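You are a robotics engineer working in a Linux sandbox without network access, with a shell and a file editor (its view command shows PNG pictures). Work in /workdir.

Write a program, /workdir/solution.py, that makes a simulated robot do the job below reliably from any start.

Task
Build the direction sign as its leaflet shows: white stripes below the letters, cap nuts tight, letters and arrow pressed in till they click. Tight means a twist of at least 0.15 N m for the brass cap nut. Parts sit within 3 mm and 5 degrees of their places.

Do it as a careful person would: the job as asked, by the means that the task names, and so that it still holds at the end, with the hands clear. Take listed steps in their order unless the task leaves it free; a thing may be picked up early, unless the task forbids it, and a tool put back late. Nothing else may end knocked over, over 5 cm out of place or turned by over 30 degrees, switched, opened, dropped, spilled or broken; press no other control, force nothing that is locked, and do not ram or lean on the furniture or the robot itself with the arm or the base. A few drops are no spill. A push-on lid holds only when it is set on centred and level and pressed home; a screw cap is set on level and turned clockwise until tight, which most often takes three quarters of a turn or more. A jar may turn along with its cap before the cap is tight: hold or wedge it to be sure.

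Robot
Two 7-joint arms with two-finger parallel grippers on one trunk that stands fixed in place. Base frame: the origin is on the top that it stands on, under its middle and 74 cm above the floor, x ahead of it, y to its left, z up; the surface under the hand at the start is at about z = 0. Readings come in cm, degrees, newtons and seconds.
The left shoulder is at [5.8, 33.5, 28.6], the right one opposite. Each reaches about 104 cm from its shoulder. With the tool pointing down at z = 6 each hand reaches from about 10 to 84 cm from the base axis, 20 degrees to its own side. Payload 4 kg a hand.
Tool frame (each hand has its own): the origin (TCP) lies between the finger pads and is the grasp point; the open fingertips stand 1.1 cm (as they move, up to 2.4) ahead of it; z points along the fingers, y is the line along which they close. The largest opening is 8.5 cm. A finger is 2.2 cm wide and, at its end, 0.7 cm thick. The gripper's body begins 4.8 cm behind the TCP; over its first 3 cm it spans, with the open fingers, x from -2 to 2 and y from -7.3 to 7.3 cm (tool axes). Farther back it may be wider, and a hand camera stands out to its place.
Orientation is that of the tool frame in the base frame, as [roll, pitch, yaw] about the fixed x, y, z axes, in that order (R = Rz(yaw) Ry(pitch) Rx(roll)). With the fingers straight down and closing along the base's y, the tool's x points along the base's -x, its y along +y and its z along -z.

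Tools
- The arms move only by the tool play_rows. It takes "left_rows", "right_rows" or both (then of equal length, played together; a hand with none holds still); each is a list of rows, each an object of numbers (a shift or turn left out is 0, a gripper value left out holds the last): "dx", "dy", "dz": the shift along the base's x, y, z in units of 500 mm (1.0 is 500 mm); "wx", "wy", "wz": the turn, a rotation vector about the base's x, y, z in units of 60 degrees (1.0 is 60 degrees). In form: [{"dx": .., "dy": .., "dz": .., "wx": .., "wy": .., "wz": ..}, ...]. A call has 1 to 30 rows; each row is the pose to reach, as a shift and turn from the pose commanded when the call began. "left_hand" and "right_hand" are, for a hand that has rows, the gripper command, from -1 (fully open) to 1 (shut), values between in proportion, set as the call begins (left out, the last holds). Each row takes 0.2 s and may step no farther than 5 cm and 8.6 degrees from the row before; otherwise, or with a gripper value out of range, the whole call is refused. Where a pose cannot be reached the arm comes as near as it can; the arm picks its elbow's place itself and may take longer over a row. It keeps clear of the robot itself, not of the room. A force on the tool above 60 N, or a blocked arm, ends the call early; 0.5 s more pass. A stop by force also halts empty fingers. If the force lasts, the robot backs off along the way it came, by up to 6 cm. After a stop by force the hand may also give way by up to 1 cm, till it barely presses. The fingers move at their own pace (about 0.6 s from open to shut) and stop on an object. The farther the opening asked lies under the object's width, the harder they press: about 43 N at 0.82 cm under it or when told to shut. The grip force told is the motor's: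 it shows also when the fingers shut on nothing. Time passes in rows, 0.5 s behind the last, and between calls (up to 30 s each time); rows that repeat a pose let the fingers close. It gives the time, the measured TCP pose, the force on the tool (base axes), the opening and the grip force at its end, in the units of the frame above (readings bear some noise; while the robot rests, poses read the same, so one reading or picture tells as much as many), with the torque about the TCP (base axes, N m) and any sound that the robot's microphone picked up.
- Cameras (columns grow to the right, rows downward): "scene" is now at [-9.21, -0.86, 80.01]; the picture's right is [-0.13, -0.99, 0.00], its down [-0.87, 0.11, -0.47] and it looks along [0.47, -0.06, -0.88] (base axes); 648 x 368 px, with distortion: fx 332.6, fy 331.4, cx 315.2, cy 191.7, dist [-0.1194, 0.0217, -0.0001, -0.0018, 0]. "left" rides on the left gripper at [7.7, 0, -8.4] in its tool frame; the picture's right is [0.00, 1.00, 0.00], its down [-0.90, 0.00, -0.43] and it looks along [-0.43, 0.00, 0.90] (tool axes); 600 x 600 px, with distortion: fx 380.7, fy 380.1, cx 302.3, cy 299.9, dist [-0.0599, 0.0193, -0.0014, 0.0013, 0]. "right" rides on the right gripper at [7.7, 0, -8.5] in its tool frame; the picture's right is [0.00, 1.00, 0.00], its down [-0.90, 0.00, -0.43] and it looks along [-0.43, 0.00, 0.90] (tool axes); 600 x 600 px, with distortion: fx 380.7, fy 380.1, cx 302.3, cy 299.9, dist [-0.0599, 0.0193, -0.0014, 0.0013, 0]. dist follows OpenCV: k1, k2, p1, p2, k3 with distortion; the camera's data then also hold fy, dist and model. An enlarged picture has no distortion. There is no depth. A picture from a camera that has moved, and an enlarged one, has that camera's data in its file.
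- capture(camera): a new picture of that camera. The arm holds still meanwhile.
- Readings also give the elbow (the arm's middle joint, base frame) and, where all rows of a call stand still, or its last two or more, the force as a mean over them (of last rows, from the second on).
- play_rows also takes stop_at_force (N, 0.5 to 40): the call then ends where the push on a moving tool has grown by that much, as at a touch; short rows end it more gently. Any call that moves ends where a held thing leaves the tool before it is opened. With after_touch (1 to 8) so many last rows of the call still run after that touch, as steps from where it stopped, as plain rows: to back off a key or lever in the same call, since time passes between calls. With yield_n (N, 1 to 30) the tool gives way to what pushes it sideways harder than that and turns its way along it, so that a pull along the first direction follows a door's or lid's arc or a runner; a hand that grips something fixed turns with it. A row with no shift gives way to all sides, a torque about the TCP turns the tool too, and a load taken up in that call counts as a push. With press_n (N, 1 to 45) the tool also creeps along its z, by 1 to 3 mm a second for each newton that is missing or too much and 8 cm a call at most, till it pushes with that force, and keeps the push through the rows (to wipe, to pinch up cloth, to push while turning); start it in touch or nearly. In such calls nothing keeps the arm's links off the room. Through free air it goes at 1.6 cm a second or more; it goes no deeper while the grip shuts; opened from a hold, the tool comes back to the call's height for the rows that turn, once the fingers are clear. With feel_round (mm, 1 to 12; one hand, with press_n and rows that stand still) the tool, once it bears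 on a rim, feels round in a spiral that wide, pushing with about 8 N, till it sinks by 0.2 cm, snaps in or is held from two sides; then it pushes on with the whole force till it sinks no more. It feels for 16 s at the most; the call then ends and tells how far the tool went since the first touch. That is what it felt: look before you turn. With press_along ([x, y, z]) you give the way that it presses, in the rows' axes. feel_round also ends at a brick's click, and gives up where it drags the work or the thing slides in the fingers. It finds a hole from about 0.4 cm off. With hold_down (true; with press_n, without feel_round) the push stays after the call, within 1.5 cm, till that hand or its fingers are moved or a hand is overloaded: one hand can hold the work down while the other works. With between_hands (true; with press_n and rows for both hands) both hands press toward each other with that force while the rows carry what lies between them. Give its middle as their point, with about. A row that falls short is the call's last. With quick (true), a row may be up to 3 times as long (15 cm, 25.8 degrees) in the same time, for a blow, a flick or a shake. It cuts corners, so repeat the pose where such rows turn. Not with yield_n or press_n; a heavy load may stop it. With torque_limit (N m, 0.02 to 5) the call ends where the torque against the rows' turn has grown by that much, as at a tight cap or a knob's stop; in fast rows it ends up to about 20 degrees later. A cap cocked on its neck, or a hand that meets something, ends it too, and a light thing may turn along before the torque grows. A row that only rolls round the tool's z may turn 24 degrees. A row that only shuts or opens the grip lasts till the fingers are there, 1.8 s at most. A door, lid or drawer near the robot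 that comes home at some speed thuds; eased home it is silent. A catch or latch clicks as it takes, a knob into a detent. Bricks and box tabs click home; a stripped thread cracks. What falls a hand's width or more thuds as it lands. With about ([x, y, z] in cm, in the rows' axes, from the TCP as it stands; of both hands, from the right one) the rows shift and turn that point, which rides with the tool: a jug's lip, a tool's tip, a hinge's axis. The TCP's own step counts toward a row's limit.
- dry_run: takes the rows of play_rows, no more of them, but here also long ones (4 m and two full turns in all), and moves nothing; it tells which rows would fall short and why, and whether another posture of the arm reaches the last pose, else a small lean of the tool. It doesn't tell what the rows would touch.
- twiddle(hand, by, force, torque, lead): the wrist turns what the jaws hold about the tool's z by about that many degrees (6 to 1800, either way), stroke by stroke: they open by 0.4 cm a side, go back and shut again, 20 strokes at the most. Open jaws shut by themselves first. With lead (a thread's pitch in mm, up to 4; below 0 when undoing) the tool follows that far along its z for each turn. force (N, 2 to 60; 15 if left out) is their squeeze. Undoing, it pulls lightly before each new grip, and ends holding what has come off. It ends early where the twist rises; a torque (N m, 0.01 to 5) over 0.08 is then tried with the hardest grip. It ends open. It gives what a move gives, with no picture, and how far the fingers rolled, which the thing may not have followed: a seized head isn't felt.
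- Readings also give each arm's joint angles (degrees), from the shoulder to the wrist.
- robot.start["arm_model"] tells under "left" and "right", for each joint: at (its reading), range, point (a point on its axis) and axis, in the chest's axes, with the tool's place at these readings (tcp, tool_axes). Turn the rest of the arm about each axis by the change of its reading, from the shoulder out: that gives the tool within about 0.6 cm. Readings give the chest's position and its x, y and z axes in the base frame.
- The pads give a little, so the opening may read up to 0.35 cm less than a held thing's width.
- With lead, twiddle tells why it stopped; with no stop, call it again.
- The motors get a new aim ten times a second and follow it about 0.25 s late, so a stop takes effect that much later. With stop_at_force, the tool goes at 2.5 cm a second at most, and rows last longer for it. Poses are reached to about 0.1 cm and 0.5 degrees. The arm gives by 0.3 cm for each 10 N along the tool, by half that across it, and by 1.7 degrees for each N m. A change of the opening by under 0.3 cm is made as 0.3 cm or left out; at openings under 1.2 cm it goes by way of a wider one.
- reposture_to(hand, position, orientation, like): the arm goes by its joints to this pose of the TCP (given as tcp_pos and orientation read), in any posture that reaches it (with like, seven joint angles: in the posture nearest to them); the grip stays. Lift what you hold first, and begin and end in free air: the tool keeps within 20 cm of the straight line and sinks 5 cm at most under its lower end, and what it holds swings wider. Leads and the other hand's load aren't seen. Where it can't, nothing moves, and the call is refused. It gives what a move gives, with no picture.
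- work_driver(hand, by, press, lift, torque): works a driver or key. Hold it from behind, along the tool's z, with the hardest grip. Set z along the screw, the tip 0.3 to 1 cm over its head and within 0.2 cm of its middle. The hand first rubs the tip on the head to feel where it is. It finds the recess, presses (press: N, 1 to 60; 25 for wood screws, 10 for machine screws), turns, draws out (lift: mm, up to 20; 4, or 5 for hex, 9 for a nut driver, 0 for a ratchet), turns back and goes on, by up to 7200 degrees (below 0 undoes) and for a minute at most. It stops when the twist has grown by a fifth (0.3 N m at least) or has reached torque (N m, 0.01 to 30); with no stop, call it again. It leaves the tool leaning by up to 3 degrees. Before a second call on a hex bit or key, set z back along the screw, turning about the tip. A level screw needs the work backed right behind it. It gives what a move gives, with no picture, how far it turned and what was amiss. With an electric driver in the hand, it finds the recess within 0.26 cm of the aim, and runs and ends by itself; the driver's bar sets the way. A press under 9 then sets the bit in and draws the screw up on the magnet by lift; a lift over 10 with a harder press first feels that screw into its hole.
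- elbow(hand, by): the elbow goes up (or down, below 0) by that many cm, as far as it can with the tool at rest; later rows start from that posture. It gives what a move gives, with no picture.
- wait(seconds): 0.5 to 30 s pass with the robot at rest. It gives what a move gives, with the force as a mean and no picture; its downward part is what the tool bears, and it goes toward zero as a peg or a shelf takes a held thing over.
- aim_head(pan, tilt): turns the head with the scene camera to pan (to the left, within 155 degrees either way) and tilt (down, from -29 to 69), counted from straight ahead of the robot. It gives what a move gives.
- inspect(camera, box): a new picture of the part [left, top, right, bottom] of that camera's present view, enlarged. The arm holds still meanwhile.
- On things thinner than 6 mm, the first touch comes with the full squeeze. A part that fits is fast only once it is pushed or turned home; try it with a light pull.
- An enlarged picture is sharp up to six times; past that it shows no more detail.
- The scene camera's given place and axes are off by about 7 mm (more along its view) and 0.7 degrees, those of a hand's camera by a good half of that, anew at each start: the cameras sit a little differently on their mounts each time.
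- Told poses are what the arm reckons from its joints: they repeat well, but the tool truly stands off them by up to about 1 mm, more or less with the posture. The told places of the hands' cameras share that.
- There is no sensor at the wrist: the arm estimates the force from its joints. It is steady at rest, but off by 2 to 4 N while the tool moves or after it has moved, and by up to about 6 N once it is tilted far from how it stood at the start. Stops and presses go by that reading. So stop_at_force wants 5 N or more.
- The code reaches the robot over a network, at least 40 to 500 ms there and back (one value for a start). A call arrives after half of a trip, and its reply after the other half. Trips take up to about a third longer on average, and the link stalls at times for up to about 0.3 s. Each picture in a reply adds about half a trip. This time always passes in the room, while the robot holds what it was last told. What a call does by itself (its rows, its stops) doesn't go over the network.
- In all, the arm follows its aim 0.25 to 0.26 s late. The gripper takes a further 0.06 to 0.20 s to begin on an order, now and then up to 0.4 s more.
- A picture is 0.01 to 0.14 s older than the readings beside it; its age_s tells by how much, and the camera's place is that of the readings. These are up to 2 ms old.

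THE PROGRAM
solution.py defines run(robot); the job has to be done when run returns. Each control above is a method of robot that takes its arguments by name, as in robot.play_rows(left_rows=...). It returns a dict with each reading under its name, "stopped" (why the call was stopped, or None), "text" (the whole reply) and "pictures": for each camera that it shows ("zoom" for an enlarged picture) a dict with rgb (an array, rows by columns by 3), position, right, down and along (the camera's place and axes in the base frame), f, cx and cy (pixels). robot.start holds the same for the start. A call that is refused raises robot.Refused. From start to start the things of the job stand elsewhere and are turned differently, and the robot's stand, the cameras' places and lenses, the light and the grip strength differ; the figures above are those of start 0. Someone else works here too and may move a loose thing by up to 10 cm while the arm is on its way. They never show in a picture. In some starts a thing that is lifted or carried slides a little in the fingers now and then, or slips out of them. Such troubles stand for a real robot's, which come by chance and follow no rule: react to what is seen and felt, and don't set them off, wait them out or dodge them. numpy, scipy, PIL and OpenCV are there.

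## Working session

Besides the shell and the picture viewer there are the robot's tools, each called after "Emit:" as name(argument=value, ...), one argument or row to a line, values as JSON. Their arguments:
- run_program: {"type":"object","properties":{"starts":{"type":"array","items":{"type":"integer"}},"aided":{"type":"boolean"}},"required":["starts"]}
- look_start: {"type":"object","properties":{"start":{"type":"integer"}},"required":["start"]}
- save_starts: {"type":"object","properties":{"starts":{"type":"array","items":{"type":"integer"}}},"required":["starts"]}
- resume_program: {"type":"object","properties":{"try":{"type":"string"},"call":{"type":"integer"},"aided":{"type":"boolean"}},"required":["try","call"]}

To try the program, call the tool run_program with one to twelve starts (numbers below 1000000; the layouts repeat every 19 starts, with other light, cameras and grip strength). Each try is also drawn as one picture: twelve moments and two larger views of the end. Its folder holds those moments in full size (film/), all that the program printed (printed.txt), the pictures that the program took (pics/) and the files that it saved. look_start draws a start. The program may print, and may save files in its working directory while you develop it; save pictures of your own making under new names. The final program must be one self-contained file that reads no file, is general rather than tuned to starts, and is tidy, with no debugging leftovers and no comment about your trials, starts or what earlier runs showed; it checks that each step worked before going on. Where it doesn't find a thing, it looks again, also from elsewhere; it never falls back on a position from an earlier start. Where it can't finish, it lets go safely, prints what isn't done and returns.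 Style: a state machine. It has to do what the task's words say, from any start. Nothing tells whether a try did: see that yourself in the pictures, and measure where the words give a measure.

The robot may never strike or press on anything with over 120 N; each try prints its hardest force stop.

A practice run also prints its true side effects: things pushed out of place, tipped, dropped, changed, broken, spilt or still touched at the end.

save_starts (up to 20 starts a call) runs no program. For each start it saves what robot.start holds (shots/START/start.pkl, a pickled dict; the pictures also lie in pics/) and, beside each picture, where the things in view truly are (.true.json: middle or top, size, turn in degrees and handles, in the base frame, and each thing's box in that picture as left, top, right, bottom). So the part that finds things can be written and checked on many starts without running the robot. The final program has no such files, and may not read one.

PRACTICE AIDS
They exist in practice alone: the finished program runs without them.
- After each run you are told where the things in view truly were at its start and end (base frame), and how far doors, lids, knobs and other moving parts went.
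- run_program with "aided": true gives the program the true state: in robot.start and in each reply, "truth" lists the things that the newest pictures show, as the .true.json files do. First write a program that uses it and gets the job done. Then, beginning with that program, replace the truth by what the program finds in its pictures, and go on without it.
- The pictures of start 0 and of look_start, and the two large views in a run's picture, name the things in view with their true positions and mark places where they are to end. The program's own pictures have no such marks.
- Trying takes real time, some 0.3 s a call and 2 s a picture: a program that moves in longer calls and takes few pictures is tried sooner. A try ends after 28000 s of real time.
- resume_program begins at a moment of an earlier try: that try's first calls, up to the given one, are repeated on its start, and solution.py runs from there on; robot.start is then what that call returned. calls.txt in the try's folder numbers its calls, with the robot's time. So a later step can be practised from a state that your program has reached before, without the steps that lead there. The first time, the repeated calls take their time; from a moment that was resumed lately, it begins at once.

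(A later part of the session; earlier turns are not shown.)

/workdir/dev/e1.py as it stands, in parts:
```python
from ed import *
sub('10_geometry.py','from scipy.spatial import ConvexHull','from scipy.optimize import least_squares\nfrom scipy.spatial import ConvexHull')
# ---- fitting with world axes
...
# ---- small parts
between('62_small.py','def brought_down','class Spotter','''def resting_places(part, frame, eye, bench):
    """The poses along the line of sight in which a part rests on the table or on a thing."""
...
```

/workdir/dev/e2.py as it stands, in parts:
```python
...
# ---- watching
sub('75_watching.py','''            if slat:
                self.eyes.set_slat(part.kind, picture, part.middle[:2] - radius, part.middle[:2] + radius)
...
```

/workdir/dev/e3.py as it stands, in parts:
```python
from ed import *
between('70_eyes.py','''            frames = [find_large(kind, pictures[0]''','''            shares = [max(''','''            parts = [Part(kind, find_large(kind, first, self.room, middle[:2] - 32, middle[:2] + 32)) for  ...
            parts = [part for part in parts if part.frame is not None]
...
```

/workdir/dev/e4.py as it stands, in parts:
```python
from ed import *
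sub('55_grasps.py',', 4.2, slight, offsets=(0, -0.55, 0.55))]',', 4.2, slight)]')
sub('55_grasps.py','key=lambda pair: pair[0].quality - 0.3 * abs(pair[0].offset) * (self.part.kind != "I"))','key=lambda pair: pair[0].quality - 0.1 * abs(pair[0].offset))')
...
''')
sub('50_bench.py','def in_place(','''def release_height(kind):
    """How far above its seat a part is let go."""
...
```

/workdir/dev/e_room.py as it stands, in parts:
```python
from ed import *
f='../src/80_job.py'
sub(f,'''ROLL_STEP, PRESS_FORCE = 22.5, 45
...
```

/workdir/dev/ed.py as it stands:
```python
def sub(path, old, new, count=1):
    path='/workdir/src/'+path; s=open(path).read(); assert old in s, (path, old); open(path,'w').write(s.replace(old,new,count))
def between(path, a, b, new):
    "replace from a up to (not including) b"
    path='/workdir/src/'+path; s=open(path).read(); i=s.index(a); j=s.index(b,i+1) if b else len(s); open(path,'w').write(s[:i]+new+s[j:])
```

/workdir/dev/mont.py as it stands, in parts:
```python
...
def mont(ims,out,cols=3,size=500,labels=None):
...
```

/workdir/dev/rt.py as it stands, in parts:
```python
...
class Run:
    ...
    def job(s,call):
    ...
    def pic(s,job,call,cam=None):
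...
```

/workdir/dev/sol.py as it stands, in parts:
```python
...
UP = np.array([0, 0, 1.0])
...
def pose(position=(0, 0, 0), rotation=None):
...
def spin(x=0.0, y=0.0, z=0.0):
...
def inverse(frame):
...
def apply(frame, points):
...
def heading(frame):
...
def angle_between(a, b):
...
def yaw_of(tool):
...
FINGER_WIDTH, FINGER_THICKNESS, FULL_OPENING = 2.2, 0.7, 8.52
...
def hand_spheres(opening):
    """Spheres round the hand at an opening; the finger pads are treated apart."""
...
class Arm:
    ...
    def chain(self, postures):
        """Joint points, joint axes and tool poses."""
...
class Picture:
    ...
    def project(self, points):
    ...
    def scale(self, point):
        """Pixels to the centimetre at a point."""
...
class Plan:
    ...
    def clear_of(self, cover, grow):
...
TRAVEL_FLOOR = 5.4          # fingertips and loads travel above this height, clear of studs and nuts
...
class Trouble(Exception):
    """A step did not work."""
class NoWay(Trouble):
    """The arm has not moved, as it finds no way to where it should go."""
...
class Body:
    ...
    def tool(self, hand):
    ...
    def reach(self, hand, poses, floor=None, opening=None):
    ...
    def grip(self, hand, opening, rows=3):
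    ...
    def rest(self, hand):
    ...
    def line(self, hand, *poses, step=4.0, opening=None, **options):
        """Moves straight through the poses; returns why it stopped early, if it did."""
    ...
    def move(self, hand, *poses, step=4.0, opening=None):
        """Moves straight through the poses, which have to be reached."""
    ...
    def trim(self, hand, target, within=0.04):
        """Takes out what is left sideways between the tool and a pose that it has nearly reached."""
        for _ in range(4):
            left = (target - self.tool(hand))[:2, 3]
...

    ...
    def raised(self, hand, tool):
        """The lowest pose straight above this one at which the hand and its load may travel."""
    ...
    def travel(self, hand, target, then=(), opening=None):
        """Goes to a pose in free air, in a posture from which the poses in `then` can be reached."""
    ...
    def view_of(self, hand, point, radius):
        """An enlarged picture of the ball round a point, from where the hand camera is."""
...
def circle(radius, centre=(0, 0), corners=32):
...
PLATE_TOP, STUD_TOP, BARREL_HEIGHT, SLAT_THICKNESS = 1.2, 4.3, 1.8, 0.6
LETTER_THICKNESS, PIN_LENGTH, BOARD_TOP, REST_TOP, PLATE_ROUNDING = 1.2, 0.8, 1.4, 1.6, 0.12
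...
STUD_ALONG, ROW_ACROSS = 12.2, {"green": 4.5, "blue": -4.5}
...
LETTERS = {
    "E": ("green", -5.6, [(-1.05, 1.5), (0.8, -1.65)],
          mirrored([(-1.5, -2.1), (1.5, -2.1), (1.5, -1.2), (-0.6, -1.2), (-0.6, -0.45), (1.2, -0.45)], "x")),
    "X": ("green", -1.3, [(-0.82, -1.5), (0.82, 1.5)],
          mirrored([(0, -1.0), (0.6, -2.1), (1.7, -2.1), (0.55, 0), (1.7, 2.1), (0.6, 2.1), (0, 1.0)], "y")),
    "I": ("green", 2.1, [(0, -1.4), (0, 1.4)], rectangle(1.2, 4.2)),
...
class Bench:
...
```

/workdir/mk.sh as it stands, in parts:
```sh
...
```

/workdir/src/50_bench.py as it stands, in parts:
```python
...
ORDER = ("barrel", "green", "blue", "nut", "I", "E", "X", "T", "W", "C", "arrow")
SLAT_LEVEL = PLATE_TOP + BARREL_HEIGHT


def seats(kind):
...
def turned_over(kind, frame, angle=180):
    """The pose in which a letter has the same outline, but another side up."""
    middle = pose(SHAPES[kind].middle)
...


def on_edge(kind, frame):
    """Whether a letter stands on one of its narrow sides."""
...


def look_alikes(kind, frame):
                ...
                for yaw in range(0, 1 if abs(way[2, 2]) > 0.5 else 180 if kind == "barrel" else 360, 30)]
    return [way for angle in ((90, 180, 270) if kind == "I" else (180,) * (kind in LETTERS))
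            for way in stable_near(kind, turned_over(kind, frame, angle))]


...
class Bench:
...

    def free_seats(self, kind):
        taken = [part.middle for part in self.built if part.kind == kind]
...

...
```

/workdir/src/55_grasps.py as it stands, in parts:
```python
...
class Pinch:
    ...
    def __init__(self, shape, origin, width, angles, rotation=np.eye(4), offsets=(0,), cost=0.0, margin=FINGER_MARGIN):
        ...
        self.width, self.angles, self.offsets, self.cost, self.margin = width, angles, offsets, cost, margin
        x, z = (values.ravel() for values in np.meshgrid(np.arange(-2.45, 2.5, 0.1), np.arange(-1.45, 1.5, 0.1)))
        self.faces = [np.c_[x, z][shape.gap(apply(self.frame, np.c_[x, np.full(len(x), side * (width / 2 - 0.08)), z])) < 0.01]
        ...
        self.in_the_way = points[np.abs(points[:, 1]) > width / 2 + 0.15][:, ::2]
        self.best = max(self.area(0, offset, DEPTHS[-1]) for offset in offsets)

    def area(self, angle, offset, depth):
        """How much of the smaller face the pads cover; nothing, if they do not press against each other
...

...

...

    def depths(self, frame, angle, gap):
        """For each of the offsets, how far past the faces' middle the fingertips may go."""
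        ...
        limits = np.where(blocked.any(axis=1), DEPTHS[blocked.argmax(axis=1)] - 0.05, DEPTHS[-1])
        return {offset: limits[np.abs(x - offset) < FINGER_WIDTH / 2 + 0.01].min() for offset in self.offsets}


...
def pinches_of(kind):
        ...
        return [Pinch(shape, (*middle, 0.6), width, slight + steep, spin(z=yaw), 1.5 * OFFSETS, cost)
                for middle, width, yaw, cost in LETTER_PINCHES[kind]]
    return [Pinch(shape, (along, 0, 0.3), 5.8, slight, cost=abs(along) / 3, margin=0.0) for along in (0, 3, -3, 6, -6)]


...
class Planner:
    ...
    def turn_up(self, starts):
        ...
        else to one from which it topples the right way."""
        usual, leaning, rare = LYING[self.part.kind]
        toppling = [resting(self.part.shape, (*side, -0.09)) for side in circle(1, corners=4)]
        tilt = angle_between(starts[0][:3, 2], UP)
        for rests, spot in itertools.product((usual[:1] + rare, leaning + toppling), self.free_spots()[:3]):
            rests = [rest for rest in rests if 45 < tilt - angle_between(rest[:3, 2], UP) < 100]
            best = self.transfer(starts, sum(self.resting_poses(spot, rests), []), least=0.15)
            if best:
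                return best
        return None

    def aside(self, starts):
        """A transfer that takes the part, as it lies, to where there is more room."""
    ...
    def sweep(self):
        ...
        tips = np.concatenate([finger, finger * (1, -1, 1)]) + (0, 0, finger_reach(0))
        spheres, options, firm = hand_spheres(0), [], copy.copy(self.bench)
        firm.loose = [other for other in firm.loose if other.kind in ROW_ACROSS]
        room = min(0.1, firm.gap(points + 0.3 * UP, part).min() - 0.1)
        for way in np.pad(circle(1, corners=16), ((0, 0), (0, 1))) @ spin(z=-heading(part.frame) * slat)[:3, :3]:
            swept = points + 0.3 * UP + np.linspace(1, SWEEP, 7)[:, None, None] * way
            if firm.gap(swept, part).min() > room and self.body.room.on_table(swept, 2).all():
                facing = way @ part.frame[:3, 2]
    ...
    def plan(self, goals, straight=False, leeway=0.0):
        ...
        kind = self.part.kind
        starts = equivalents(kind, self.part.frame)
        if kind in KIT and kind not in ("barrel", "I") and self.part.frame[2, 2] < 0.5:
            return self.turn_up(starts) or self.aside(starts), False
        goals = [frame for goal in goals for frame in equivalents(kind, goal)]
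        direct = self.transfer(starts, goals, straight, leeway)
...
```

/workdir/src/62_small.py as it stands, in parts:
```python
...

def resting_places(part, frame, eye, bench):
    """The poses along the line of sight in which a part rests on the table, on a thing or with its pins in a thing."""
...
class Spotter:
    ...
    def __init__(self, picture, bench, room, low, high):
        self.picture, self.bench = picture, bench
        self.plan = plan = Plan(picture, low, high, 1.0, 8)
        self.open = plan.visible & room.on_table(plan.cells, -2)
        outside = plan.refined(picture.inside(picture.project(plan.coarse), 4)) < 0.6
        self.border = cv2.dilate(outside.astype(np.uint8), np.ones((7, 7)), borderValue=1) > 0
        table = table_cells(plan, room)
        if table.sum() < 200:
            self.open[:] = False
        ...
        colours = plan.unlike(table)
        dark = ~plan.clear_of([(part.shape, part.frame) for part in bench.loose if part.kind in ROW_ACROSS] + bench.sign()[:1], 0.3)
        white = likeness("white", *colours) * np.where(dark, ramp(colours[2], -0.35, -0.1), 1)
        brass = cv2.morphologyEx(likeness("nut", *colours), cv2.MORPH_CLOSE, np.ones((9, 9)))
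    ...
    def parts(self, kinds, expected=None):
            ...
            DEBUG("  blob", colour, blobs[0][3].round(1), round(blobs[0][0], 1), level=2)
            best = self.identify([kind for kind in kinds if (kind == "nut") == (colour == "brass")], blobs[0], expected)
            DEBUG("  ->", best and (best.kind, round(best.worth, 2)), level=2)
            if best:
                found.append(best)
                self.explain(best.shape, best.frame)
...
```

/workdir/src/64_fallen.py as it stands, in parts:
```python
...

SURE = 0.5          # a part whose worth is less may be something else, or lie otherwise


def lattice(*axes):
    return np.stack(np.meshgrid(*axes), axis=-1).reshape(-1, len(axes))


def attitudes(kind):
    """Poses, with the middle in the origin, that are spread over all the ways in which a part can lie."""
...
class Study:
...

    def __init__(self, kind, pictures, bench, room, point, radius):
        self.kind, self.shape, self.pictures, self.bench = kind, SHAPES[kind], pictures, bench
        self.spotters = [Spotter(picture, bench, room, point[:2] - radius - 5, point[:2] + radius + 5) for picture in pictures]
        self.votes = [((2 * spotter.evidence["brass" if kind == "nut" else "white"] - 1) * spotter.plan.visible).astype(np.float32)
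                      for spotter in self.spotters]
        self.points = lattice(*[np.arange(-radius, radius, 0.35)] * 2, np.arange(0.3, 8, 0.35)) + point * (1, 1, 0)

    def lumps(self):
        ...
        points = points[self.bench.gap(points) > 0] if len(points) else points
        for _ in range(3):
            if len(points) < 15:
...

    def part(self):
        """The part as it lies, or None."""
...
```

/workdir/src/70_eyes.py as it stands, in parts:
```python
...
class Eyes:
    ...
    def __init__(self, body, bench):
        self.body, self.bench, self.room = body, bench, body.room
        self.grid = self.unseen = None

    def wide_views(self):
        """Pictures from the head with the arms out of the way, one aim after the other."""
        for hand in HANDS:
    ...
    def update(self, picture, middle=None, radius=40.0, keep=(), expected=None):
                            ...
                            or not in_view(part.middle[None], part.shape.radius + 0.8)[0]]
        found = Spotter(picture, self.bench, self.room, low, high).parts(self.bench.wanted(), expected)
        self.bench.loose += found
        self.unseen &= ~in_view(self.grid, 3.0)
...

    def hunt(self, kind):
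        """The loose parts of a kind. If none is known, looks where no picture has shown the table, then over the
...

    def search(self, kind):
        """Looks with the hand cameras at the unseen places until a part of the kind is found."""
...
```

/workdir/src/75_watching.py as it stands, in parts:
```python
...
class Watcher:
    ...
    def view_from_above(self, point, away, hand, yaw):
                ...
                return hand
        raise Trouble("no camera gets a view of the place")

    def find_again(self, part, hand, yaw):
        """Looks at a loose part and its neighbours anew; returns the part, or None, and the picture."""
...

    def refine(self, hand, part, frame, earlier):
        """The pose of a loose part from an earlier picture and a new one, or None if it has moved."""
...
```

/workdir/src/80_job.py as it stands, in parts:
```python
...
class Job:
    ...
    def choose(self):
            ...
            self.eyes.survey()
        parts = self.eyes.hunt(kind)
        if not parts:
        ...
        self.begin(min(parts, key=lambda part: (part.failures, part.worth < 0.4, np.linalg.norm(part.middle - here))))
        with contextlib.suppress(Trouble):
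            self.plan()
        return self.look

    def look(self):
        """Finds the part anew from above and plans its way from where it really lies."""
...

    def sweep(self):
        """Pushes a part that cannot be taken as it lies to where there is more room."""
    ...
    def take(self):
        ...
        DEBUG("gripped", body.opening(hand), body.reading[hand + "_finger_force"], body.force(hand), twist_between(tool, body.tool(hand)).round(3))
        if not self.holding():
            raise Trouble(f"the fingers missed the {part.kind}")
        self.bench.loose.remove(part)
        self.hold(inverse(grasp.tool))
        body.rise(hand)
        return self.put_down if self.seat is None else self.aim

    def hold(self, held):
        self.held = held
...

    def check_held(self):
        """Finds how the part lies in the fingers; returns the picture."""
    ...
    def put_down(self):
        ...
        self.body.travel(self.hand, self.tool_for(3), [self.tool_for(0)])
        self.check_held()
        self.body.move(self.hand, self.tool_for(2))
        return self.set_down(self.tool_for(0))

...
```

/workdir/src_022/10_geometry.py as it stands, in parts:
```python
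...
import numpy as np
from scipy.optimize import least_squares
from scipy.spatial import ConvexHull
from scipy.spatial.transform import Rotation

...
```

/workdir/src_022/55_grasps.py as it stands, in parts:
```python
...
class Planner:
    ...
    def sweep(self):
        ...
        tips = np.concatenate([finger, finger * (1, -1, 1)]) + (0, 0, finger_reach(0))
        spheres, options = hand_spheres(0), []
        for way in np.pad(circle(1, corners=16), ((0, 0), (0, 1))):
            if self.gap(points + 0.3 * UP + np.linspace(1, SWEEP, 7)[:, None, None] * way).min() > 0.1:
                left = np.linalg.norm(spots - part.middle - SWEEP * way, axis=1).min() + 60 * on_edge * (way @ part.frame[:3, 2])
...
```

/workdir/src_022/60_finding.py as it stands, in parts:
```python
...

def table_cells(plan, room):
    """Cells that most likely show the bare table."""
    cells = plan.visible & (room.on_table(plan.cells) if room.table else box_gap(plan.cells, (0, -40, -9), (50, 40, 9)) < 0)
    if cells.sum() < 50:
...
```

```bash
cd /workdir/dev && python3 - <<'E'
from ed import *
sub('10_geometry.py','''from scipy.optimize import least_squares
from scipy.spatial import ConvexHull
''','''from scipy.ndimage import map_coordinates
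from scipy.optimize import least_squares
from scipy.spatial import ConvexHull, cKDTree
''')
E
cd .. && ./mk.sh && cd dev && cat > q50.py <<'E'
from rt import *
import sys
# q50 run kind x y calls: the Study on recorded pictures
r=Run(sys.argv[1]); kind=sys.argv[2]; pt=np.array([float(sys.argv[3]),float(sys.argv[4]),3]); cs=list(map(int,sys.argv[5:])); sol.DEBUG_LEVEL=int(os.environ.get('D',2))
j=r.job(cs[-1]); j.bench.loose=[q for q in j.bench.loose if q.worth>=SURE and q.kind!=kind]
ps=[r.pic(j,c) for c in cs]; print([unit(p.eye-pt).round(2) for p in ps]); t0=time.time()
S=Study(kind,ps,j.bench,j.body.room,pt,10); p=S.part(); print(time.time()-t0)
name={'arrow':'arrow','nut':'nut','barrel':'barrel'}.get(kind,'letter '+kind.lower())
print(next((t for k in list(range(cs[-1],cs[-1]+600)) if k in r.replies for t in r.replies[k][2].get('truth',[]) if t['name'].endswith(name)),None))
ims=[]
for q in ps:
    m=p.middle if p else pt; u,v=q.project(m[None])[0].astype(int); h=int(4*q.scale(m)); im=lines(q,[(p.shape,p.frame)] if p else [],2); ims.append(im[max(v-h,0)*2:(v+h)*2,max(u-h,0)*2:(u+h)*2])
mont(ims,'../view/a.png',cols=len(ims),size=300)
E
D=3 python3 q50.py 024_start19 W 28.9 -0.7 688 691 693 695 698
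```

```text
2920 solution.py
[array([0.06, 0.34, 0.94]), array([ 0.11, -0.36,  0.93]), array([-0.02, -0.26,  0.97]), array([-0.02, -0.23,  0.97]), array([-0.27,  0.32,  0.91])]
  lump [28.6 -4.5  3.7] 1241
   study [28.7 -4.1  5.9] -13 73 0.11 -1141 0.26
   study [28.5 -4.2  5.8] 42 118 0.11 -1145 0.3
   study [28.5 -3.5  4. ] 173 109 0.12 -875 0.3
   study [28.2 -4.4  4.7] -126 67 0.11 -921 0.3
   study [28.5 -4.6  5.9] 95 55 0.1 -1242 0.22
   study [28.4 -4.7  4.9] -75 121 0.08 -1387 0.3
   study [28.1 -4.6  5.6] -117 109 0.09 -1290 0.29
   study [28.2 -5.3  5.1] -94 50 0.11 -1180 0.3
   study [28.1 -5.1  4.9] 39 55 0.11 -1122 0.3
   study [28.8 -3.9  4.7] 177 68 0.14 -977 0.3
   study [28.7 -3.8  4.4] -44 55 0.12 -1042 0.3
   study [28.8 -4.6  5.2] -111 128 0.1 -1527 0.29
   study [28.8 -4.7  5.4] 66 51 0.13 -1307 0.3
   study [29.  -3.5  2.5] -12 101 0.16 -484 0.72
   study [28.8 -3.6  4.2] -16 66 0.14 -946 0.29
studied W [28.6 -4.5  3.7] (array([28.53, -3.49,  3.96]), 173, 109) 0.12 [-875, -901, -921, -946, -977, -1042]
  lump [29.8 -3.5  6.9] 416
   study [28.3 -4.5  6.2] 137 119 0.18 -1048 0.16
   study [28.3 -4.9  6.5] -80 77 0.1 -1143 0.29
   study [28.4 -4.1  6.2] -132 62 0.11 -1122 0.3
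   study [28.  -4.   7.2] 66 113 0.09 -1228 0.0
   study [28.2 -4.5  6.2] 89 64 0.09 -1257 0.0
   study [28.4 -4.4  7.2] -80 113 0.1 -1274 0.0
   study [28.  -4.5  5.7] -124 120 0.08 -1438 0.3
   study [28.2 -4.6  7.6] -77 68 0.11 -1090 0.0
   study [28.4 -3.6  6.5] 160 76 0.11 -1158 0.0
   study [28.1 -4.6  5.2] -112 120 0.07 -1401 0.3
   study [28.6 -4.9  5.4] 59 59 0.09 -1145 0.28
   study [28.2 -3.5  5.3] 58 54 0.09 -1259 0.3
   study [28.4 -3.9  4.3] -110 59 0.09 -861 0.3
   study [28.9 -3.7  6.6] -62 114 0.17 -1040 0.0
   study [28.6 -3.8  4.1] 65 119 0.09 -899 0.3
studied W [29.8 -3.5  6.9] (array([28.44, -3.91,  4.26]), -110, 59) 0.09 [-861, -899, -1040, -1048, -1090, -1122]
  lump [32.8 -2.6  3.1] 222
   study [32.6 -2.9  3.1] -12 113 0.25 -1102 0.54
   study [32.5 -3.1  3. ] 30 68 0.32 -764 0.42
   study [32.5 -3.2  3.1] -165 113 0.27 -986 0.35
   study [32.6 -3.1  2.9] -154 64 0.34 -651 0.53
   study [32.5 -3.2  3.3] 89 117 0.68 209 0.0
   study [32.5 -3.2  3.3] -91 63 0.82 536 0.0
   study [32.5 -3.2  3.7] 158 67 0.3 -936 0.0
   study [32.3 -3.1  3.8] -28 67 0.26 -963 0.31
   study [32.3 -3.1  3.8] 54 113 0.26 -1094 0.54
   study [32.5 -2.2  3.4] 90 63 0.48 -415 0.0
   study [32.4 -2.9  3.8] 65 68 0.27 -1036 0.0
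   study [32.4 -3.4  3.2] -125 109 0.23 -1210 0.51
   study [31.4 -3.3  3.2] -164 63 0.22 -648 0.54
   study [31.4 -3.2  3.2] 11 119 0.23 -681 0.53
   study [32.5 -3.2  3.3] 89 117 0.68 207 0.0
studied W [32.8 -2.6  3.1] (array([32.54, -3.21,  3.35]), -91, 63) 0.82 [536, 209, 207, -415, -880, -884]
42.996033906936646
{'name': 'white letter w', 'centre': [32.2, -3.2, 3.2], 'size': [5.2, 4.2, 2.0], 'yaw': -91.0, 'tilt': 63, 'foot_top_z': [0.8, 5.5]}
```

```bash
cd /workdir/dev && python3 - <<'E'
from ed import *
# Spotter keeps what it cannot make out
sub('62_small.py','''        self.picture, self.bench = picture, bench
        self.plan''','''        self.picture, self.bench = picture, bench
        self.riddles = []       # colours and middles of the patches that no part explains well
        self.plan''')
sub('62_small.py','''            if best:
                found.append(best)''','''            if not best or best.worth < SURE:
                self.riddles.append((colour, blobs[0][3]))
            if best:
                found.append(best)''')
sub('62_small.py','''if (kind == "nut") == (colour == "brass")]''','''if colour_of(kind) == colour]''')
sub('62_small.py','''def resting_places(''','''SURE = 0.5          # a part whose worth is less may be something else, or lie otherwise


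def colour_of(kind):
    return "brass" if kind == "nut" else "white"


def resting_places(''')
sub('64_fallen.py','''SURE = 0.5          # a part whose worth is less may be something else, or lie otherwise


''','')
sub('64_fallen.py','''spotter.evidence["brass" if kind == "nut" else "white"]''','''spotter.evidence[colour_of(kind)]''')
sub('64_fallen.py','for _ in range(3):','for _ in range(4):')
between('64_fallen.py','''    def part(self):''',None,'''    def part(self, hunches):
        """The part as it lies, or None. The hunches are poses that it may have."""
        fits = [self.fitted(frame) for frame in hunches]
        for middle in itertools.chain(self.lumps(), [None]):
            fits += [self.fitted(guess) for guess in self.guesses(middle)] if middle is not None else []
            if not fits:
                continue
            _, frame, _ = max(fits, key=lambda way: way[0])
            fits += [self.fitted(turned_over(self.kind, frame, angle)) for angle in turns_alike(self.kind)]
            _, frame, share = max(fits, key=lambda way: way[0])
            DEBUG("studied", self.kind, middle if middle is None else middle.round(1), apply(frame, self.shape.middle).round(2), round(heading(frame)), round(angle_between(frame[:3, 2], UP)), round(share, 2), sorted(round(way[0]) for way in fits)[::-1][:6])
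            if share > SURE:
                DEBUG; [DEBUG_PIC(f"study{k}", picture, [(self.shape, frame)], self.bench.things()) for k, picture in enumerate(self.pictures)]
                return Part(self.kind, frame, share)
        return None
''')
sub('50_bench.py','''def on_edge(''','''def turns_alike(kind):
    """The angles by which a part can be turned over and keep its outline."""
    return (90, 180, 270) if kind == "I" else (180,)


def on_edge(''')
sub('50_bench.py','''    return [way for angle in ((90, 180, 270) if kind == "I" else (180,) * (kind in LETTERS))
            for way in stable_near(kind, turned_over(kind, frame, angle))]''','''    return [way for angle in turns_alike(kind) if kind in LETTERS for way in stable_near(kind, turned_over(kind, frame, angle))]''')
sub('50_bench.py','The pose in which a letter has the same outline','The pose in which a part has the same outline')
# Eyes
sub('70_eyes.py','''        self.grid = self.unseen = None
''','''        self.grid = self.unseen = None
        self.riddles = []       # colours and places of the patches that were not made out
        self.refuted = []       # parts that were thought to be seen, but are not there
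''')
sub('70_eyes.py','''        found = Spotter(picture, self.bench, self.room, low, high).parts(self.bench.wanted(), expected)
''','''        spotter = Spotter(picture, self.bench, self.room, low, high)
        found = [part for part in spotter.parts(self.bench.wanted(), expected) if part.worth > SURE or not any(
            other.kind == part.kind and np.linalg.norm(other.middle - part.middle) < 3 for other in self.refuted)]
        self.riddles = [riddle for riddle in self.riddles if not in_view(riddle[1][None], 3.0)[0]] + spotter.riddles
''')
between('70_eyes.py','''    def hunt(self''','''    def search(''','''    def riddles_round(self, point, kind, radius=math.inf):
        """The places near a point where a part of a kind may lie that was not made out, well apart, the nearest first."""
        chosen = []
        for colour, place in sorted(self.riddles, key=lambda riddle: np.linalg.norm(riddle[1] - point)):
            if (kind in KIT and colour == colour_of(kind) and np.linalg.norm((place - point)[:2]) < radius
                    and all(np.linalg.norm(place - other) > 6 for other in chosen)):
                chosen.append(place)
        return chosen

''')
between('75_watching.py','''    def find_again(''','''    def refine(''','''    def hunt(self, kind, hand):
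        """The loose parts of a kind. If none is known, looks where no picture has shown the table, then over the
        whole table from the head, and at last everywhere from close by; each time also at what was not made out."""
        eyes, tried = self.eyes, []
        for effort in range(3):
            if effort == 1:
                eyes.survey()
            eyes.unseen |= effort == 2
            eyes.search(kind)
            for place in eyes.riddles_round(self.bench.plate.middle, kind):
                if not self.bench.of_kind(kind) and all(np.linalg.norm(place - other) > 5 for other in tried):
                    tried.append(place)
                    with contextlib.suppress(NoWay):
                        self.find_again(Part(kind, pose(place), 0.0), hand, 0, looks=1)
            if self.bench.of_kind(kind):
                break
        return self.bench.of_kind(kind)

    def find_again(self, part, hand, yaw, looks=2):
        """Looks at a loose part and its neighbours anew; returns the part, or None, and the picture."""
        self.bench.loose = [other for other in self.bench.loose if other is not part]
        slat, studied = part.kind in ROW_ACROSS, []
        for away, radius, round_by in (((42, 32, 0), (46, 32, 60)) if slat else ((24, 9, 0), (36, 17, 45)))[:looks]:
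            hand = self.view_from_above(part.middle, away, hand, yaw + round_by)
            picture = self.body.view_of(hand, part.middle, radius)
            if slat:
                self.eyes.set_slats(picture, part.middle[:2] - radius, part.middle[:2] + radius)
            else:
                self.eyes.update(picture, part.middle, radius, expected=part)
            again = self.bench.nearest(part, radius)
            if not slat and (again is None or again.worth < SURE or part.failures):
                for place in [again.middle] * bool(again) + self.eyes.riddles_round(part.middle, part.kind, radius):
                    if all(np.linalg.norm((place - other)[:2]) > 6 for other in studied):
                        studied.append(place)
                        self.study(part.kind, place, hand, picture)
                        again = self.bench.nearest(part, radius + STUDY_RADIUS)
                        if again and again.worth > SURE:
                            break
            if again:
                again.failures = part.failures
                if self.bench.seat_of(again) is not None and lies_on_face(part.kind, again.frame, picture):
                    again.frame = turned_over(part.kind, again.frame)
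                return again, picture
        return None, None

    def study(self, kind, place, hand, picture):
        """Looks at a place from several sides, for a part that the picture from above may not have made out."""
        body, bench, pictures = self.body, self.bench, [picture]
        point, along = np.r_[place[:2], 2.5], heading(bench.plate.frame)
        yaws = along + 90 * round((yaw_of(body.tool(hand)) - along) / 90) + np.array([0, 25, -25])
        for quarter, tilt in itertools.product((0, 90), (45, -19)):
            if any(self.eyes.hand_view(hand, point, 26, yaws + quarter + half, (lean, 0.6 * lean + 5)) for half, lean in ((0, tilt), (180, 26 - tilt))):
                pictures.append(body.view_of(hand, point, STUDY_RADIUS + 2))
        near = [part for part in bench.loose if part.kind in KIT and np.linalg.norm(part.middle - point) < STUDY_RADIUS]
        hunches = [part for part in near if part.kind == kind and (part.worth < SURE or np.linalg.norm(part.middle - place) < 1)]
        bench.loose = [part for part in bench.loose if part not in hunches and (part not in near or part.worth > SURE)]
        found = Study(kind, pictures, bench, body.room, point).part([part.frame for part in hunches])
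        if found:
            bench.loose += [found] + [part for part in near if part not in bench.loose + hunches and np.linalg.norm(part.middle - found.middle) > 4]
        else:
            self.eyes.refuted += [part for part in hunches if part.worth < SURE and len(pictures) > 2]
            bench.loose += [part for part in near if part not in bench.loose + self.eyes.refuted]

''')
sub('75_watching.py','''        raise Trouble("no camera gets a view of the place")''','''        raise NoWay("no camera gets a view of the place")''')
sub('50_bench.py','''    def free_seats(''','''    def nearest(self, part, radius):
        """The loose part of the same kind that lies nearest to a part, within a radius, or None."""
        near = [other for other in self.of_kind(part.kind) if np.linalg.norm(other.middle - part.middle) < radius]
        return min(near, key=lambda other: np.linalg.norm(other.middle - part.middle), default=None)

    def free_seats(''')
sub('64_fallen.py','''def lattice(''','''STUDY_RADIUS = 10.0


def lattice(''')
sub('64_fallen.py','''room, point, radius):''','''room, point):''')
sub('64_fallen.py','''point[:2] - radius - 5, point[:2] + radius + 5)''','''point[:2] - STUDY_RADIUS - 5, point[:2] + STUDY_RADIUS + 5)''')
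sub('64_fallen.py','''np.arange(-radius, radius, 0.35)''','''np.arange(-STUDY_RADIUS, STUDY_RADIUS, 0.35)''')
sub('80_job.py','''self.eyes.hunt(kind)''','''self.watcher.hunt(kind, self.hand)''')
E
grep -n "worth < 0.4" ../src/*.py
```

```text
../src/80_job.py:75:            doubtful = [part for part in self.bench.loose if part is not self.part and part.worth < 0.4 and distance(part.frame, self.part.frame) < 6]
../src/80_job.py:149:        self.begin(min(parts, key=lambda part: (part.failures, part.worth < 0.4, np.linalg.norm(part.middle - here))))
```

```bash
cd /workdir/dev && python3 - <<'E'
from ed import *
sub('55_grasps.py','''np.meshgrid(np.arange(-2.45, 2.5, 0.1), np.arange(-1.45, 1.5, 0.1)))''','''np.meshgrid(*[np.arange(-2.45, 2.5, 0.1)] * 2))''')
between('55_grasps.py','''    def area(self''','''    def depths(''','''    def under_pads(self, points, angle, offset, margin=0.0):
        """Of points in the plane of the faces, the ones in the pads' way, and how deep they lie."""
        cosine, sine = math.cos(math.radians(angle)), math.sin(math.radians(angle))
        points = points[np.abs(points @ (cosine, -sine) - offset) < FINGER_WIDTH / 2 + margin]
        return points, points @ (sine, cosine)

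    def area(self, angle, offset, depth):
        """How much of the smaller face the pads cover; nothing, if they do not press against each other."""
        covered = [np.sort(points[depths < depth, 0]) for points, depths in (self.under_pads(face, angle, offset) for face in self.faces)]
        count = min(map(len, covered))
        opposite = count and max(x[len(x) // 7] for x in covered) <= min(x[-1 - len(x) // 7] for x in covered)
        return count if opposite else 0

    def own_depth(self, angle, offset):
        """How deep the fingertips may go before they would meet the part beside its faces."""
        return self.under_pads(self.in_the_way, angle, offset, 0.1)[1].min(initial=DEPTHS[-1] + 0.1) - 0.1

''')
sub('55_grasps.py','''        return {offset: limits[np.abs(x - offset) < FINGER_WIDTH / 2 + 0.01].min() for offset in self.offsets}''',
'''        return {offset: limits[np.abs(x - offset) < FINGER_WIDTH / 2 + 0.01].min(initial=self.own_depth(angle, offset)) for offset in self.offsets}''')
sub('55_grasps.py','''self.best = max(self.area(0, offset, DEPTHS[-1]) for offset in offsets)''','''self.best = max(self.area(0, offset, self.own_depth(0, offset)) for offset in offsets)''')
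sub('55_grasps.py','''                for middle, width, yaw, cost in LETTER_PINCHES[kind]]
''','''                for middle, width, yaw, cost in LETTER_PINCHES[kind]] + [
                Pinch(shape, (0, 0, 0.6), LETTER_THICKNESS, range(0, 360, 15), spin(x=90), np.arange(-6, 7) * 0.275, 1.0)]
''')
between('55_grasps.py','''        usual, leaning, rare = LYING''','''    def aside(''','''        usual, leaning, rare = LYING[self.part.kind]
        toppling, sloping = ([resting(self.part.shape, (*side, -slope)) for side in circle(1, corners=8)] for slope in (0.09, 0.55))
        tilt = angle_between(starts[0][:3, 2], UP)
        for (rests, least), spot in itertools.product(((usual[:1] + rare, 45), (leaning, 45), (sloping, 0), (toppling[::2], 45)), self.free_spots()[:3]):
            rests = [rest for rest in rests if least < tilt - angle_between(rest[:3, 2], UP) < 100]
            best = self.transfer(starts, sum(self.resting_poses(spot, rests), []), least=0.15)
            if best:
                return best
        return None

''')
sub('55_grasps.py','''    def sweep(self):''','''    def firm_gap(self, points):
        """Distance of points from the things that would not give way to the part."""
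        firm = copy.copy(self.bench)
        firm.loose = [other for other in firm.loose if other.kind in ROW_ACROSS]
        return firm.gap(points, self.part)

    def way_out(self):
        """The shortest step aside after which nothing hangs over the part, or None."""
        points = apply(self.part.frame, self.part.shape.edges[:, :3])
        ways = np.pad(circle(1, corners=8), ((0, 0), (0, 1))) @ spin(z=-heading(self.bench.plate.frame))[:3, :3]
        room = min(0, self.firm_gap(points).min()) - 0.12
        for step in [np.zeros(3)] + [length * way for length in (0.4, 0.8, 1.2, 1.8, 2.5) for way in ways]:
            path = np.array([step / 2] + [step + height * UP for height in np.arange(0, 3.1, 0.3)]) + 0.1 * UP
            if self.firm_gap(points + path[:, None]).min() > room:
                return step
        return None

    def sweep(self):''')
sub('55_grasps.py','''        spheres, options, firm = hand_spheres(0), [], copy.copy(self.bench)
        firm.loose = [other for other in firm.loose if other.kind in ROW_ACROSS]
        room = min(0.1, firm.gap(points + 0.3 * UP, part).min() - 0.1)
        for way in np.pad(circle(1, corners=16), ((0, 0), (0, 1))) @ spin(z=-heading(part.frame) * slat)[:3, :3]:''',
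'''        spheres, options = hand_spheres(0), []
        room = min(0.1, self.firm_gap(points + 0.3 * UP).min() - 0.1)
        for way in np.pad(circle(1, corners=16), ((0, 0), (0, 1))) @ spin(z=-heading((part if slat else self.bench.plate).frame))[:3, :3]:''')
sub('55_grasps.py','''if firm.gap(swept, part).min() > room''','''if self.firm_gap(swept).min() > room''')
sub('55_grasps.py','''        starts = equivalents(kind, self.part.frame)
        if kind in KIT and''','''        starts = equivalents(kind, self.part.frame)
        if self.way_out() is None:
            return None, False
        if kind in KIT and''')
sub('80_job.py','''        if not self.holding():
            raise Trouble(f"the fingers missed the {part.kind}")
        self.bench.loose.remove(part)
        self.hold(inverse(grasp.tool))
''','''        if not self.holding():
            raise Trouble(f"the fingers missed the {part.kind}")
        step = self.planner().way_out()
        self.bench.loose.remove(part)
        self.hold(inverse(grasp.tool))
        if step is not None and step.any():
            body.line(hand, pose(step + 0.2 * unit(step) + 0.1 * UP) @ tool, step=0.3, stop_at_force=12)
''')
sub('80_job.py','part.worth < 0.4 and','part.worth < SURE and')
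sub('80_job.py','part.worth < 0.4, np','part.worth < SURE, np')
sub('62_small.py','''SURE = 0.5          # a part whose worth is less may be something else, or lie otherwise


def colour_of''','''def colour_of''')
sub('50_bench.py','''SLAT_LEVEL = PLATE_TOP + BARREL_HEIGHT
''','''SLAT_LEVEL = PLATE_TOP + BARREL_HEIGHT
SURE = 0.5          # a part that matches its picture less well than this may be something else, or lie otherwise
''')
E
cd .. && ./mk.sh && cd dev && sed -i 's/S=Study(kind,ps,j.bench,j.body.room,pt,10); p=S.part()/S=Study(kind,ps,j.bench,j.body.room,pt); p=S.part([])/' q50.py && cat >> q50.py <<'E'
if p and os.environ.get('P'):
    j.bench.loose.append(p); j.begin(p); t0=time.time(); print('way out',j.planner().way_out()); s=j.plan(); print(s.__name__,time.time()-t0)
    if j.transfer: print((j.transfer.start@j.transfer.grasp.tool)[:3,2].round(2),(j.transfer.goal@j.transfer.grasp.tool)[:3,2].round(2))
    else: print(j.planner().sweep())
E
P=1 python3 q50.py 024_start19 W 36 -0.7 691 693 695 698 | cut -c1-200;  W=150 ./L 022_start9 700 722 'seen|seated|plate' 
```

```text
3010 solution.py
[array([-0.1 , -0.36,  0.93]), array([-0.33, -0.24,  0.91]), array([-0.28, -0.22,  0.93]), array([-0.43,  0.3 ,  0.85])]
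  lump [28.5 -3.7  3.2] 1782
studied W [28.5 -3.7  3.2] [28.59 -2.87  1.65] -16 65 0.09 [-428, -433, -438, -462, -476, -533]
  lump [29.7 -2.9  6.5] 654
studied W [29.7 -2.9  6.5] [28.59 -2.87  1.65] -16 65 0.09 [-428, -433, -438, -462, -476, -533]
  lump [32.6 -2.3  2.9] 247
studied W [32.6 -2.3  2.9] [32.54 -3.21  3.34] -91 63 0.8 [390, 135, -428, -433, -438, -462]
32.46268916130066
{'name': 'white letter w', 'centre': [32.2, -3.2, 3.2], 'size': [5.2, 4.2, 2.0], 'yaw': -91.0, 'tilt': 63, 'foot_top_z': [0.8, 5.5]}
way out [0. 0. 0.]
plan W [32.5 -3.2  3.3] right by way of [46.  10.   0.8] 0 cost 9.8 grasp 5.2 -45 0.82 -0.15 0.17
take 0.6762542724609375
[-0.31  0.   -0.95] [ 0.35 -0.61 -0.71]
[709 1285s] seated X [ 0.003 0.005 0.212 -0.652 0.683 0.001] 0.2 [ 34.22 -13.531 0.049] -91.02
[711 1287s] plate [ 34.204 -13.467 -0.013] -91.15 [-0.064 -0.016 -0.062 0.327 0.019 -0.128] 0.75 0.74
[713 1289s] seated X [-0.009 -0.012 0.412 2.122 -0.325 0.041] 0.2 [ 34.247 -13.53 -0.016] -91.13
[715 1290s] seen left ('arrow', [35.4, -11.8, 4.2], 0.32)
[717 1303s] seen left
[719 1318s] large plate 0.82
[719 1318s] large fit plate [ 34.2 -13.6 0. ] -91 0.2 0.53
```

```bash
cd /workdir/dev && python3 - <<'E'
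from ed import *
between('55_grasps.py','''        tilt = angle_between(starts[0][:3, 2], UP)
        for (rests, least)''','''    def sweep_DUMMY''' if False else '''    def firm_gap(''','''        tilt, spots, best, limit = angle_between(starts[0][:3, 2], UP), self.free_spots()[:3], None, math.inf
        for rests, least, doubt in ((usual[:1] + rare, 45, 0), (leaning, 45, 0.5), (sloping, -10, 1), (toppling[::2], 45, 2)):
            rests = [rest for rest in rests if least < tilt - angle_between(rest[:3, 2], UP) < 100]
            found = self.to_table(starts, rests, spots, limit - doubt)
            if found:
                best, limit = found, found.cost + doubt
        return best

    def aside(self, starts):
        """A transfer that takes the part, as it lies, to where there is more room."""
        spots = [spot for spot in self.free_spots() if np.linalg.norm(spot - self.part.middle) > 5][:3]
        return self.to_table(starts, [resting(self.part.shape, -starts[0][2, :3])], spots)

    def to_table(self, starts, rests, spots, limit=math.inf):
        """The best transfer to the first of some spots on the table that there is one to."""
        transfers = (self.transfer(starts, sum(self.resting_poses(spot, rests), []), limit=limit, least=0.15) for spot in spots)
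        return next(filter(None, transfers), None)

''')
E
cd .. && ./mk.sh && cd dev && P=1 python3 q50.py 024_start19 W 39 -0.7 691 693 695 698 | tail -4 | cut -c1-200;  P=1 python3 q50.py 022_start9 X 35.4 -11.8 709 711 713 715 717| cut -c1-200
```

```text
3011 solution.py
[array([-0.18, -0.35,  0.92]), array([-0.44, -0.23,  0.87]), array([-0.38, -0.21,  0.9 ]), array([-0.49,  0.29,  0.82])]
0.1802527904510498
{'name': 'white letter w', 'centre': [32.2, -3.2, 3.2], 'size': [5.2, 4.2, 2.0], 'yaw': -91.0, 'tilt': 63, 'foot_top_z': [0.8, 5.5]}
[array([0.24, 0.08, 0.97]), array([-0.01,  0.05,  1.  ]), array([0.18, 0.07, 0.98]), array([0.15, 0.08, 0.99]), array([0.04, 0.07, 1.  ])]
  lump [ 34.4 -12.1   3.4] 405
studied X [ 34.4 -12.1   3.4] [ 35.27 -11.93   3.63] -170 94 0.66 [54, -120, -165, -177, -187, -314]
11.690277576446533
{'name': 'white letter x', 'centre': [35.4, -12.3, 4.0], 'size': [3.4, 4.2, 2.0], 'yaw': -170.0, 'tilt': 94, 'foot_top_z': [1.2, 6.7]}
way out [0. 0. 0.]
plan X [ 35.3 -11.9   3.6] left by way of [22.3  5.5  1.5] 61 cost 5.4 grasp 1.2 90 0.0 0.1 0.61
take 2.1628241539001465
[ 0.68  0.12 -0.72] [-0.24  0.42 -0.88]
```

View /workdir/view/a.png

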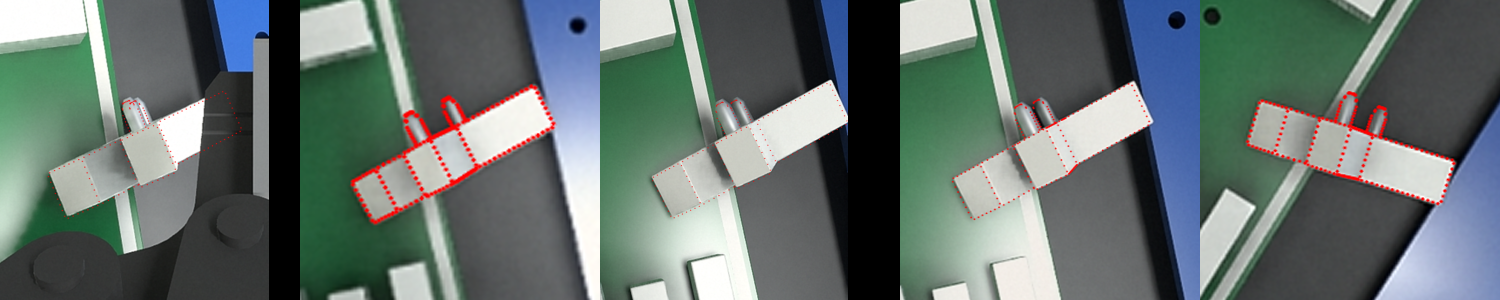

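```bash
cd /workdir/dev && python3 - <<'E'
from ed import *
sub('60_finding.py','''def table_cells(plan, room):
    """Cells that most likely show the bare table."""
    cells = plan.visible & (room''','''def table_cells(plan, room, free=True):
    """Of the free cells, the ones that most likely show the bare table."""
    cells = free & plan.visible & (room''')
sub('62_small.py','''        table = table_cells(plan, room)
''','''        dark = ~plan.clear_of([(part.shape, part.frame) for part in bench.loose if part.kind in ROW_ACROSS] + bench.sign(), 0.3)
        table = table_cells(plan, room, ~dark)
''')
sub('62_small.py','''        dark = ~plan.clear_of([(part.shape, part.frame) for part in bench.loose if part.kind in ROW_ACROSS] + bench.sign()[:1], 0.3)
''','')
sub('64_fallen.py','''        self.spotters = [Spotter(picture, bench, room, point[:2] - STUDY_RADIUS - 5, point[:2] + STUDY_RADIUS + 5) for picture in pictures]
''','''        spotters = [Spotter(picture, bench, room, point[:2] - STUDY_RADIUS - 8, point[:2] + STUDY_RADIUS + 8) for picture in pictures]
        self.spotters = [spotter for spotter in spotters if spotter.open.any()] or spotters
''')
sub('75_watching.py','STUDY_RADIUS + 2))','STUDY_RADIUS + 3))')
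E
cd .. && ./mk.sh && cd dev && P=1 python3 q50.py 024_start19 W 39 -0.7 691 693 695 698 | cut -c1-200
```

```text
3012 solution.py
[array([-0.18, -0.35,  0.92]), array([-0.44, -0.23,  0.87]), array([-0.38, -0.21,  0.9 ]), array([-0.49,  0.29,  0.82])]
  lump [31.2 -2.5  3.5] 775
studied W [31.2 -2.5  3.5] [29.07 -3.06  4.15] 103 58 0.13 [-773, -884, -956, -972, -992, -998]
  lump [29.8 -3.7  6.3] 328
studied W [29.8 -3.7  6.3] [28.46 -3.46  3.77] 111 55 0.12 [-720, -773, -827, -838, -845, -864]
  lump [29.1 -5.   1.6] 19
studied W [29.1 -5.   1.6] [28.27 -3.37  1.29] -19 21 0.0 [-237, -237, -244, -383, -397, -418]
studied W None [28.27 -3.37  1.29] -19 21 0.0 [-237, -237, -237, -244, -383, -397]
34.16447949409485
{'name': 'white letter w', 'centre': [32.2, -3.2, 3.2], 'size': [5.2, 4.2, 2.0], 'yaw': -91.0, 'tilt': 63, 'foot_top_z': [0.8, 5.5]}
```

```bash
cd /workdir/dev && python3 - <<'E'
from ed import *
sub('80_job.py','''        self.check_held()
        self.body.move(self.hand, self.tool_for(2))
''','''        with contextlib.suppress(Trouble):
            self.check_held()
        self.keep_hold()
        self.body.move(self.hand, self.tool_for(2))
''')
sub('80_job.py','''    def check_held(self):''','''    def keep_hold(self):
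        if not self.holding():
            raise Trouble(f"the {self.part.kind} has left the fingers")

    def check_held(self):''')
sub('80_job.py','''        if not self.holding():
            raise Trouble(f"the {kind} has left the fingers")
''','''        self.keep_hold()
''')
E
cat > ../exp/drop2.py <<'E'

# practice only: lets parts fall over the sign, to try the recovery
_aim, _dropped, _rng = Job.aim, {}, None
def aim(self):
    global _rng
    body, hand, kind = self.body, self.hand, self.part.kind
    if _rng is None: _rng = np.random.default_rng(int(abs(self.bench.plate.frame[0, 3]) * 1e4) + DROP_SEED)
    first = kind not in _dropped; _dropped[kind] = 1
    if first and _rng.uniform() < DROP_P.get(kind, DROP_P["letter"]):
        for _ in range(20):
            goal = self.tool_for(0)
            spot = apply(self.bench.plate.frame, (_rng.uniform(-12, 12), _rng.uniform(-8, 8), _rng.uniform(9, 14)))
            if kind in ROW_ACROSS: spot = goal[:3, 3] + (*_rng.uniform(-8, 8, 2), 9)
            target = pose(spot) @ spin(*_rng.uniform(-12, 12, 2) * (kind not in ROW_ACROSS), _rng.uniform(-40, 40)) @ pose((0, 0, 0), goal[:3, :3])
            target = body.raised(hand, target)
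            if body.reach(hand, [target], TRAVEL_FLOOR)[0] is not None:
                body.travel(hand, target); body.grip(hand, 8.4, 3)
                DEBUG("TESTDROP", kind, target[:3, 3].round(1))
                raise Trouble("test drop")
    return _aim(self)
Job.aim = aim
DROP_SEED, DROP_P = 0, {"letter": 0.9, "nut": 0.6, "barrel": 0.5, "green": 0.15, "blue": 0.15}
E
cd .. && ./mk.sh && cd dev && (time python3 plan2.py 1 6 12 13 15 2>&1 | cut -c1-400)
```

```text
3017 solution.py
1 (-17, -17.0) True nut>[ 38 -69]c0.7w2.19a0q0.83 I>[16  2]c5.7w1.2a0q1.00 I[36 -4]c4.6w4.2a40q0.56 12
6 (-84, 96.0) True nut>[  5 -22]c1.7w2.19a15q0.76 I[44 31]c5.1w4.2a40q0.56 16
12 (-3, -3.0) True nut>[ 37 -15]c0.2w2.19a0q0.83 nut>[42  0]c0.2w2.19a0q0.83 nut>[42 -8]c0.2w2.19a0q0.83 nut>[ 23 -20]c0.3w2.19a0q0.83 nut>[42  0]c0.2w2.19a0q0.83 nut>[42 -8]c0.2w2.19a0q0.83 I[51 30]c4.7w4.2a40q0.56 T[17 36]c5.9w4.2a12q0.27 47
13 (-84, -84.0) True nut>[ 10 -22]c1.7w2.19a15q0.76 I[40 44]c6.6w4.2a-45q0.50 30
15 (-98, -98.0) True I>[20  9]c5.6w1.2a0q1.00 I[36 -4]c4.5w4.2a40q0.56 W[11 -2]c6.7w5.2a-45q0.69 20
real	2m6.408s
user	2m6.989s
sys	0m0.090s
```

```bash
cd /workdir && ./mk.sh exp/drop2.py && rm -rf src_025 && cp -r src src_025
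```

```text
3039 solution.py
```

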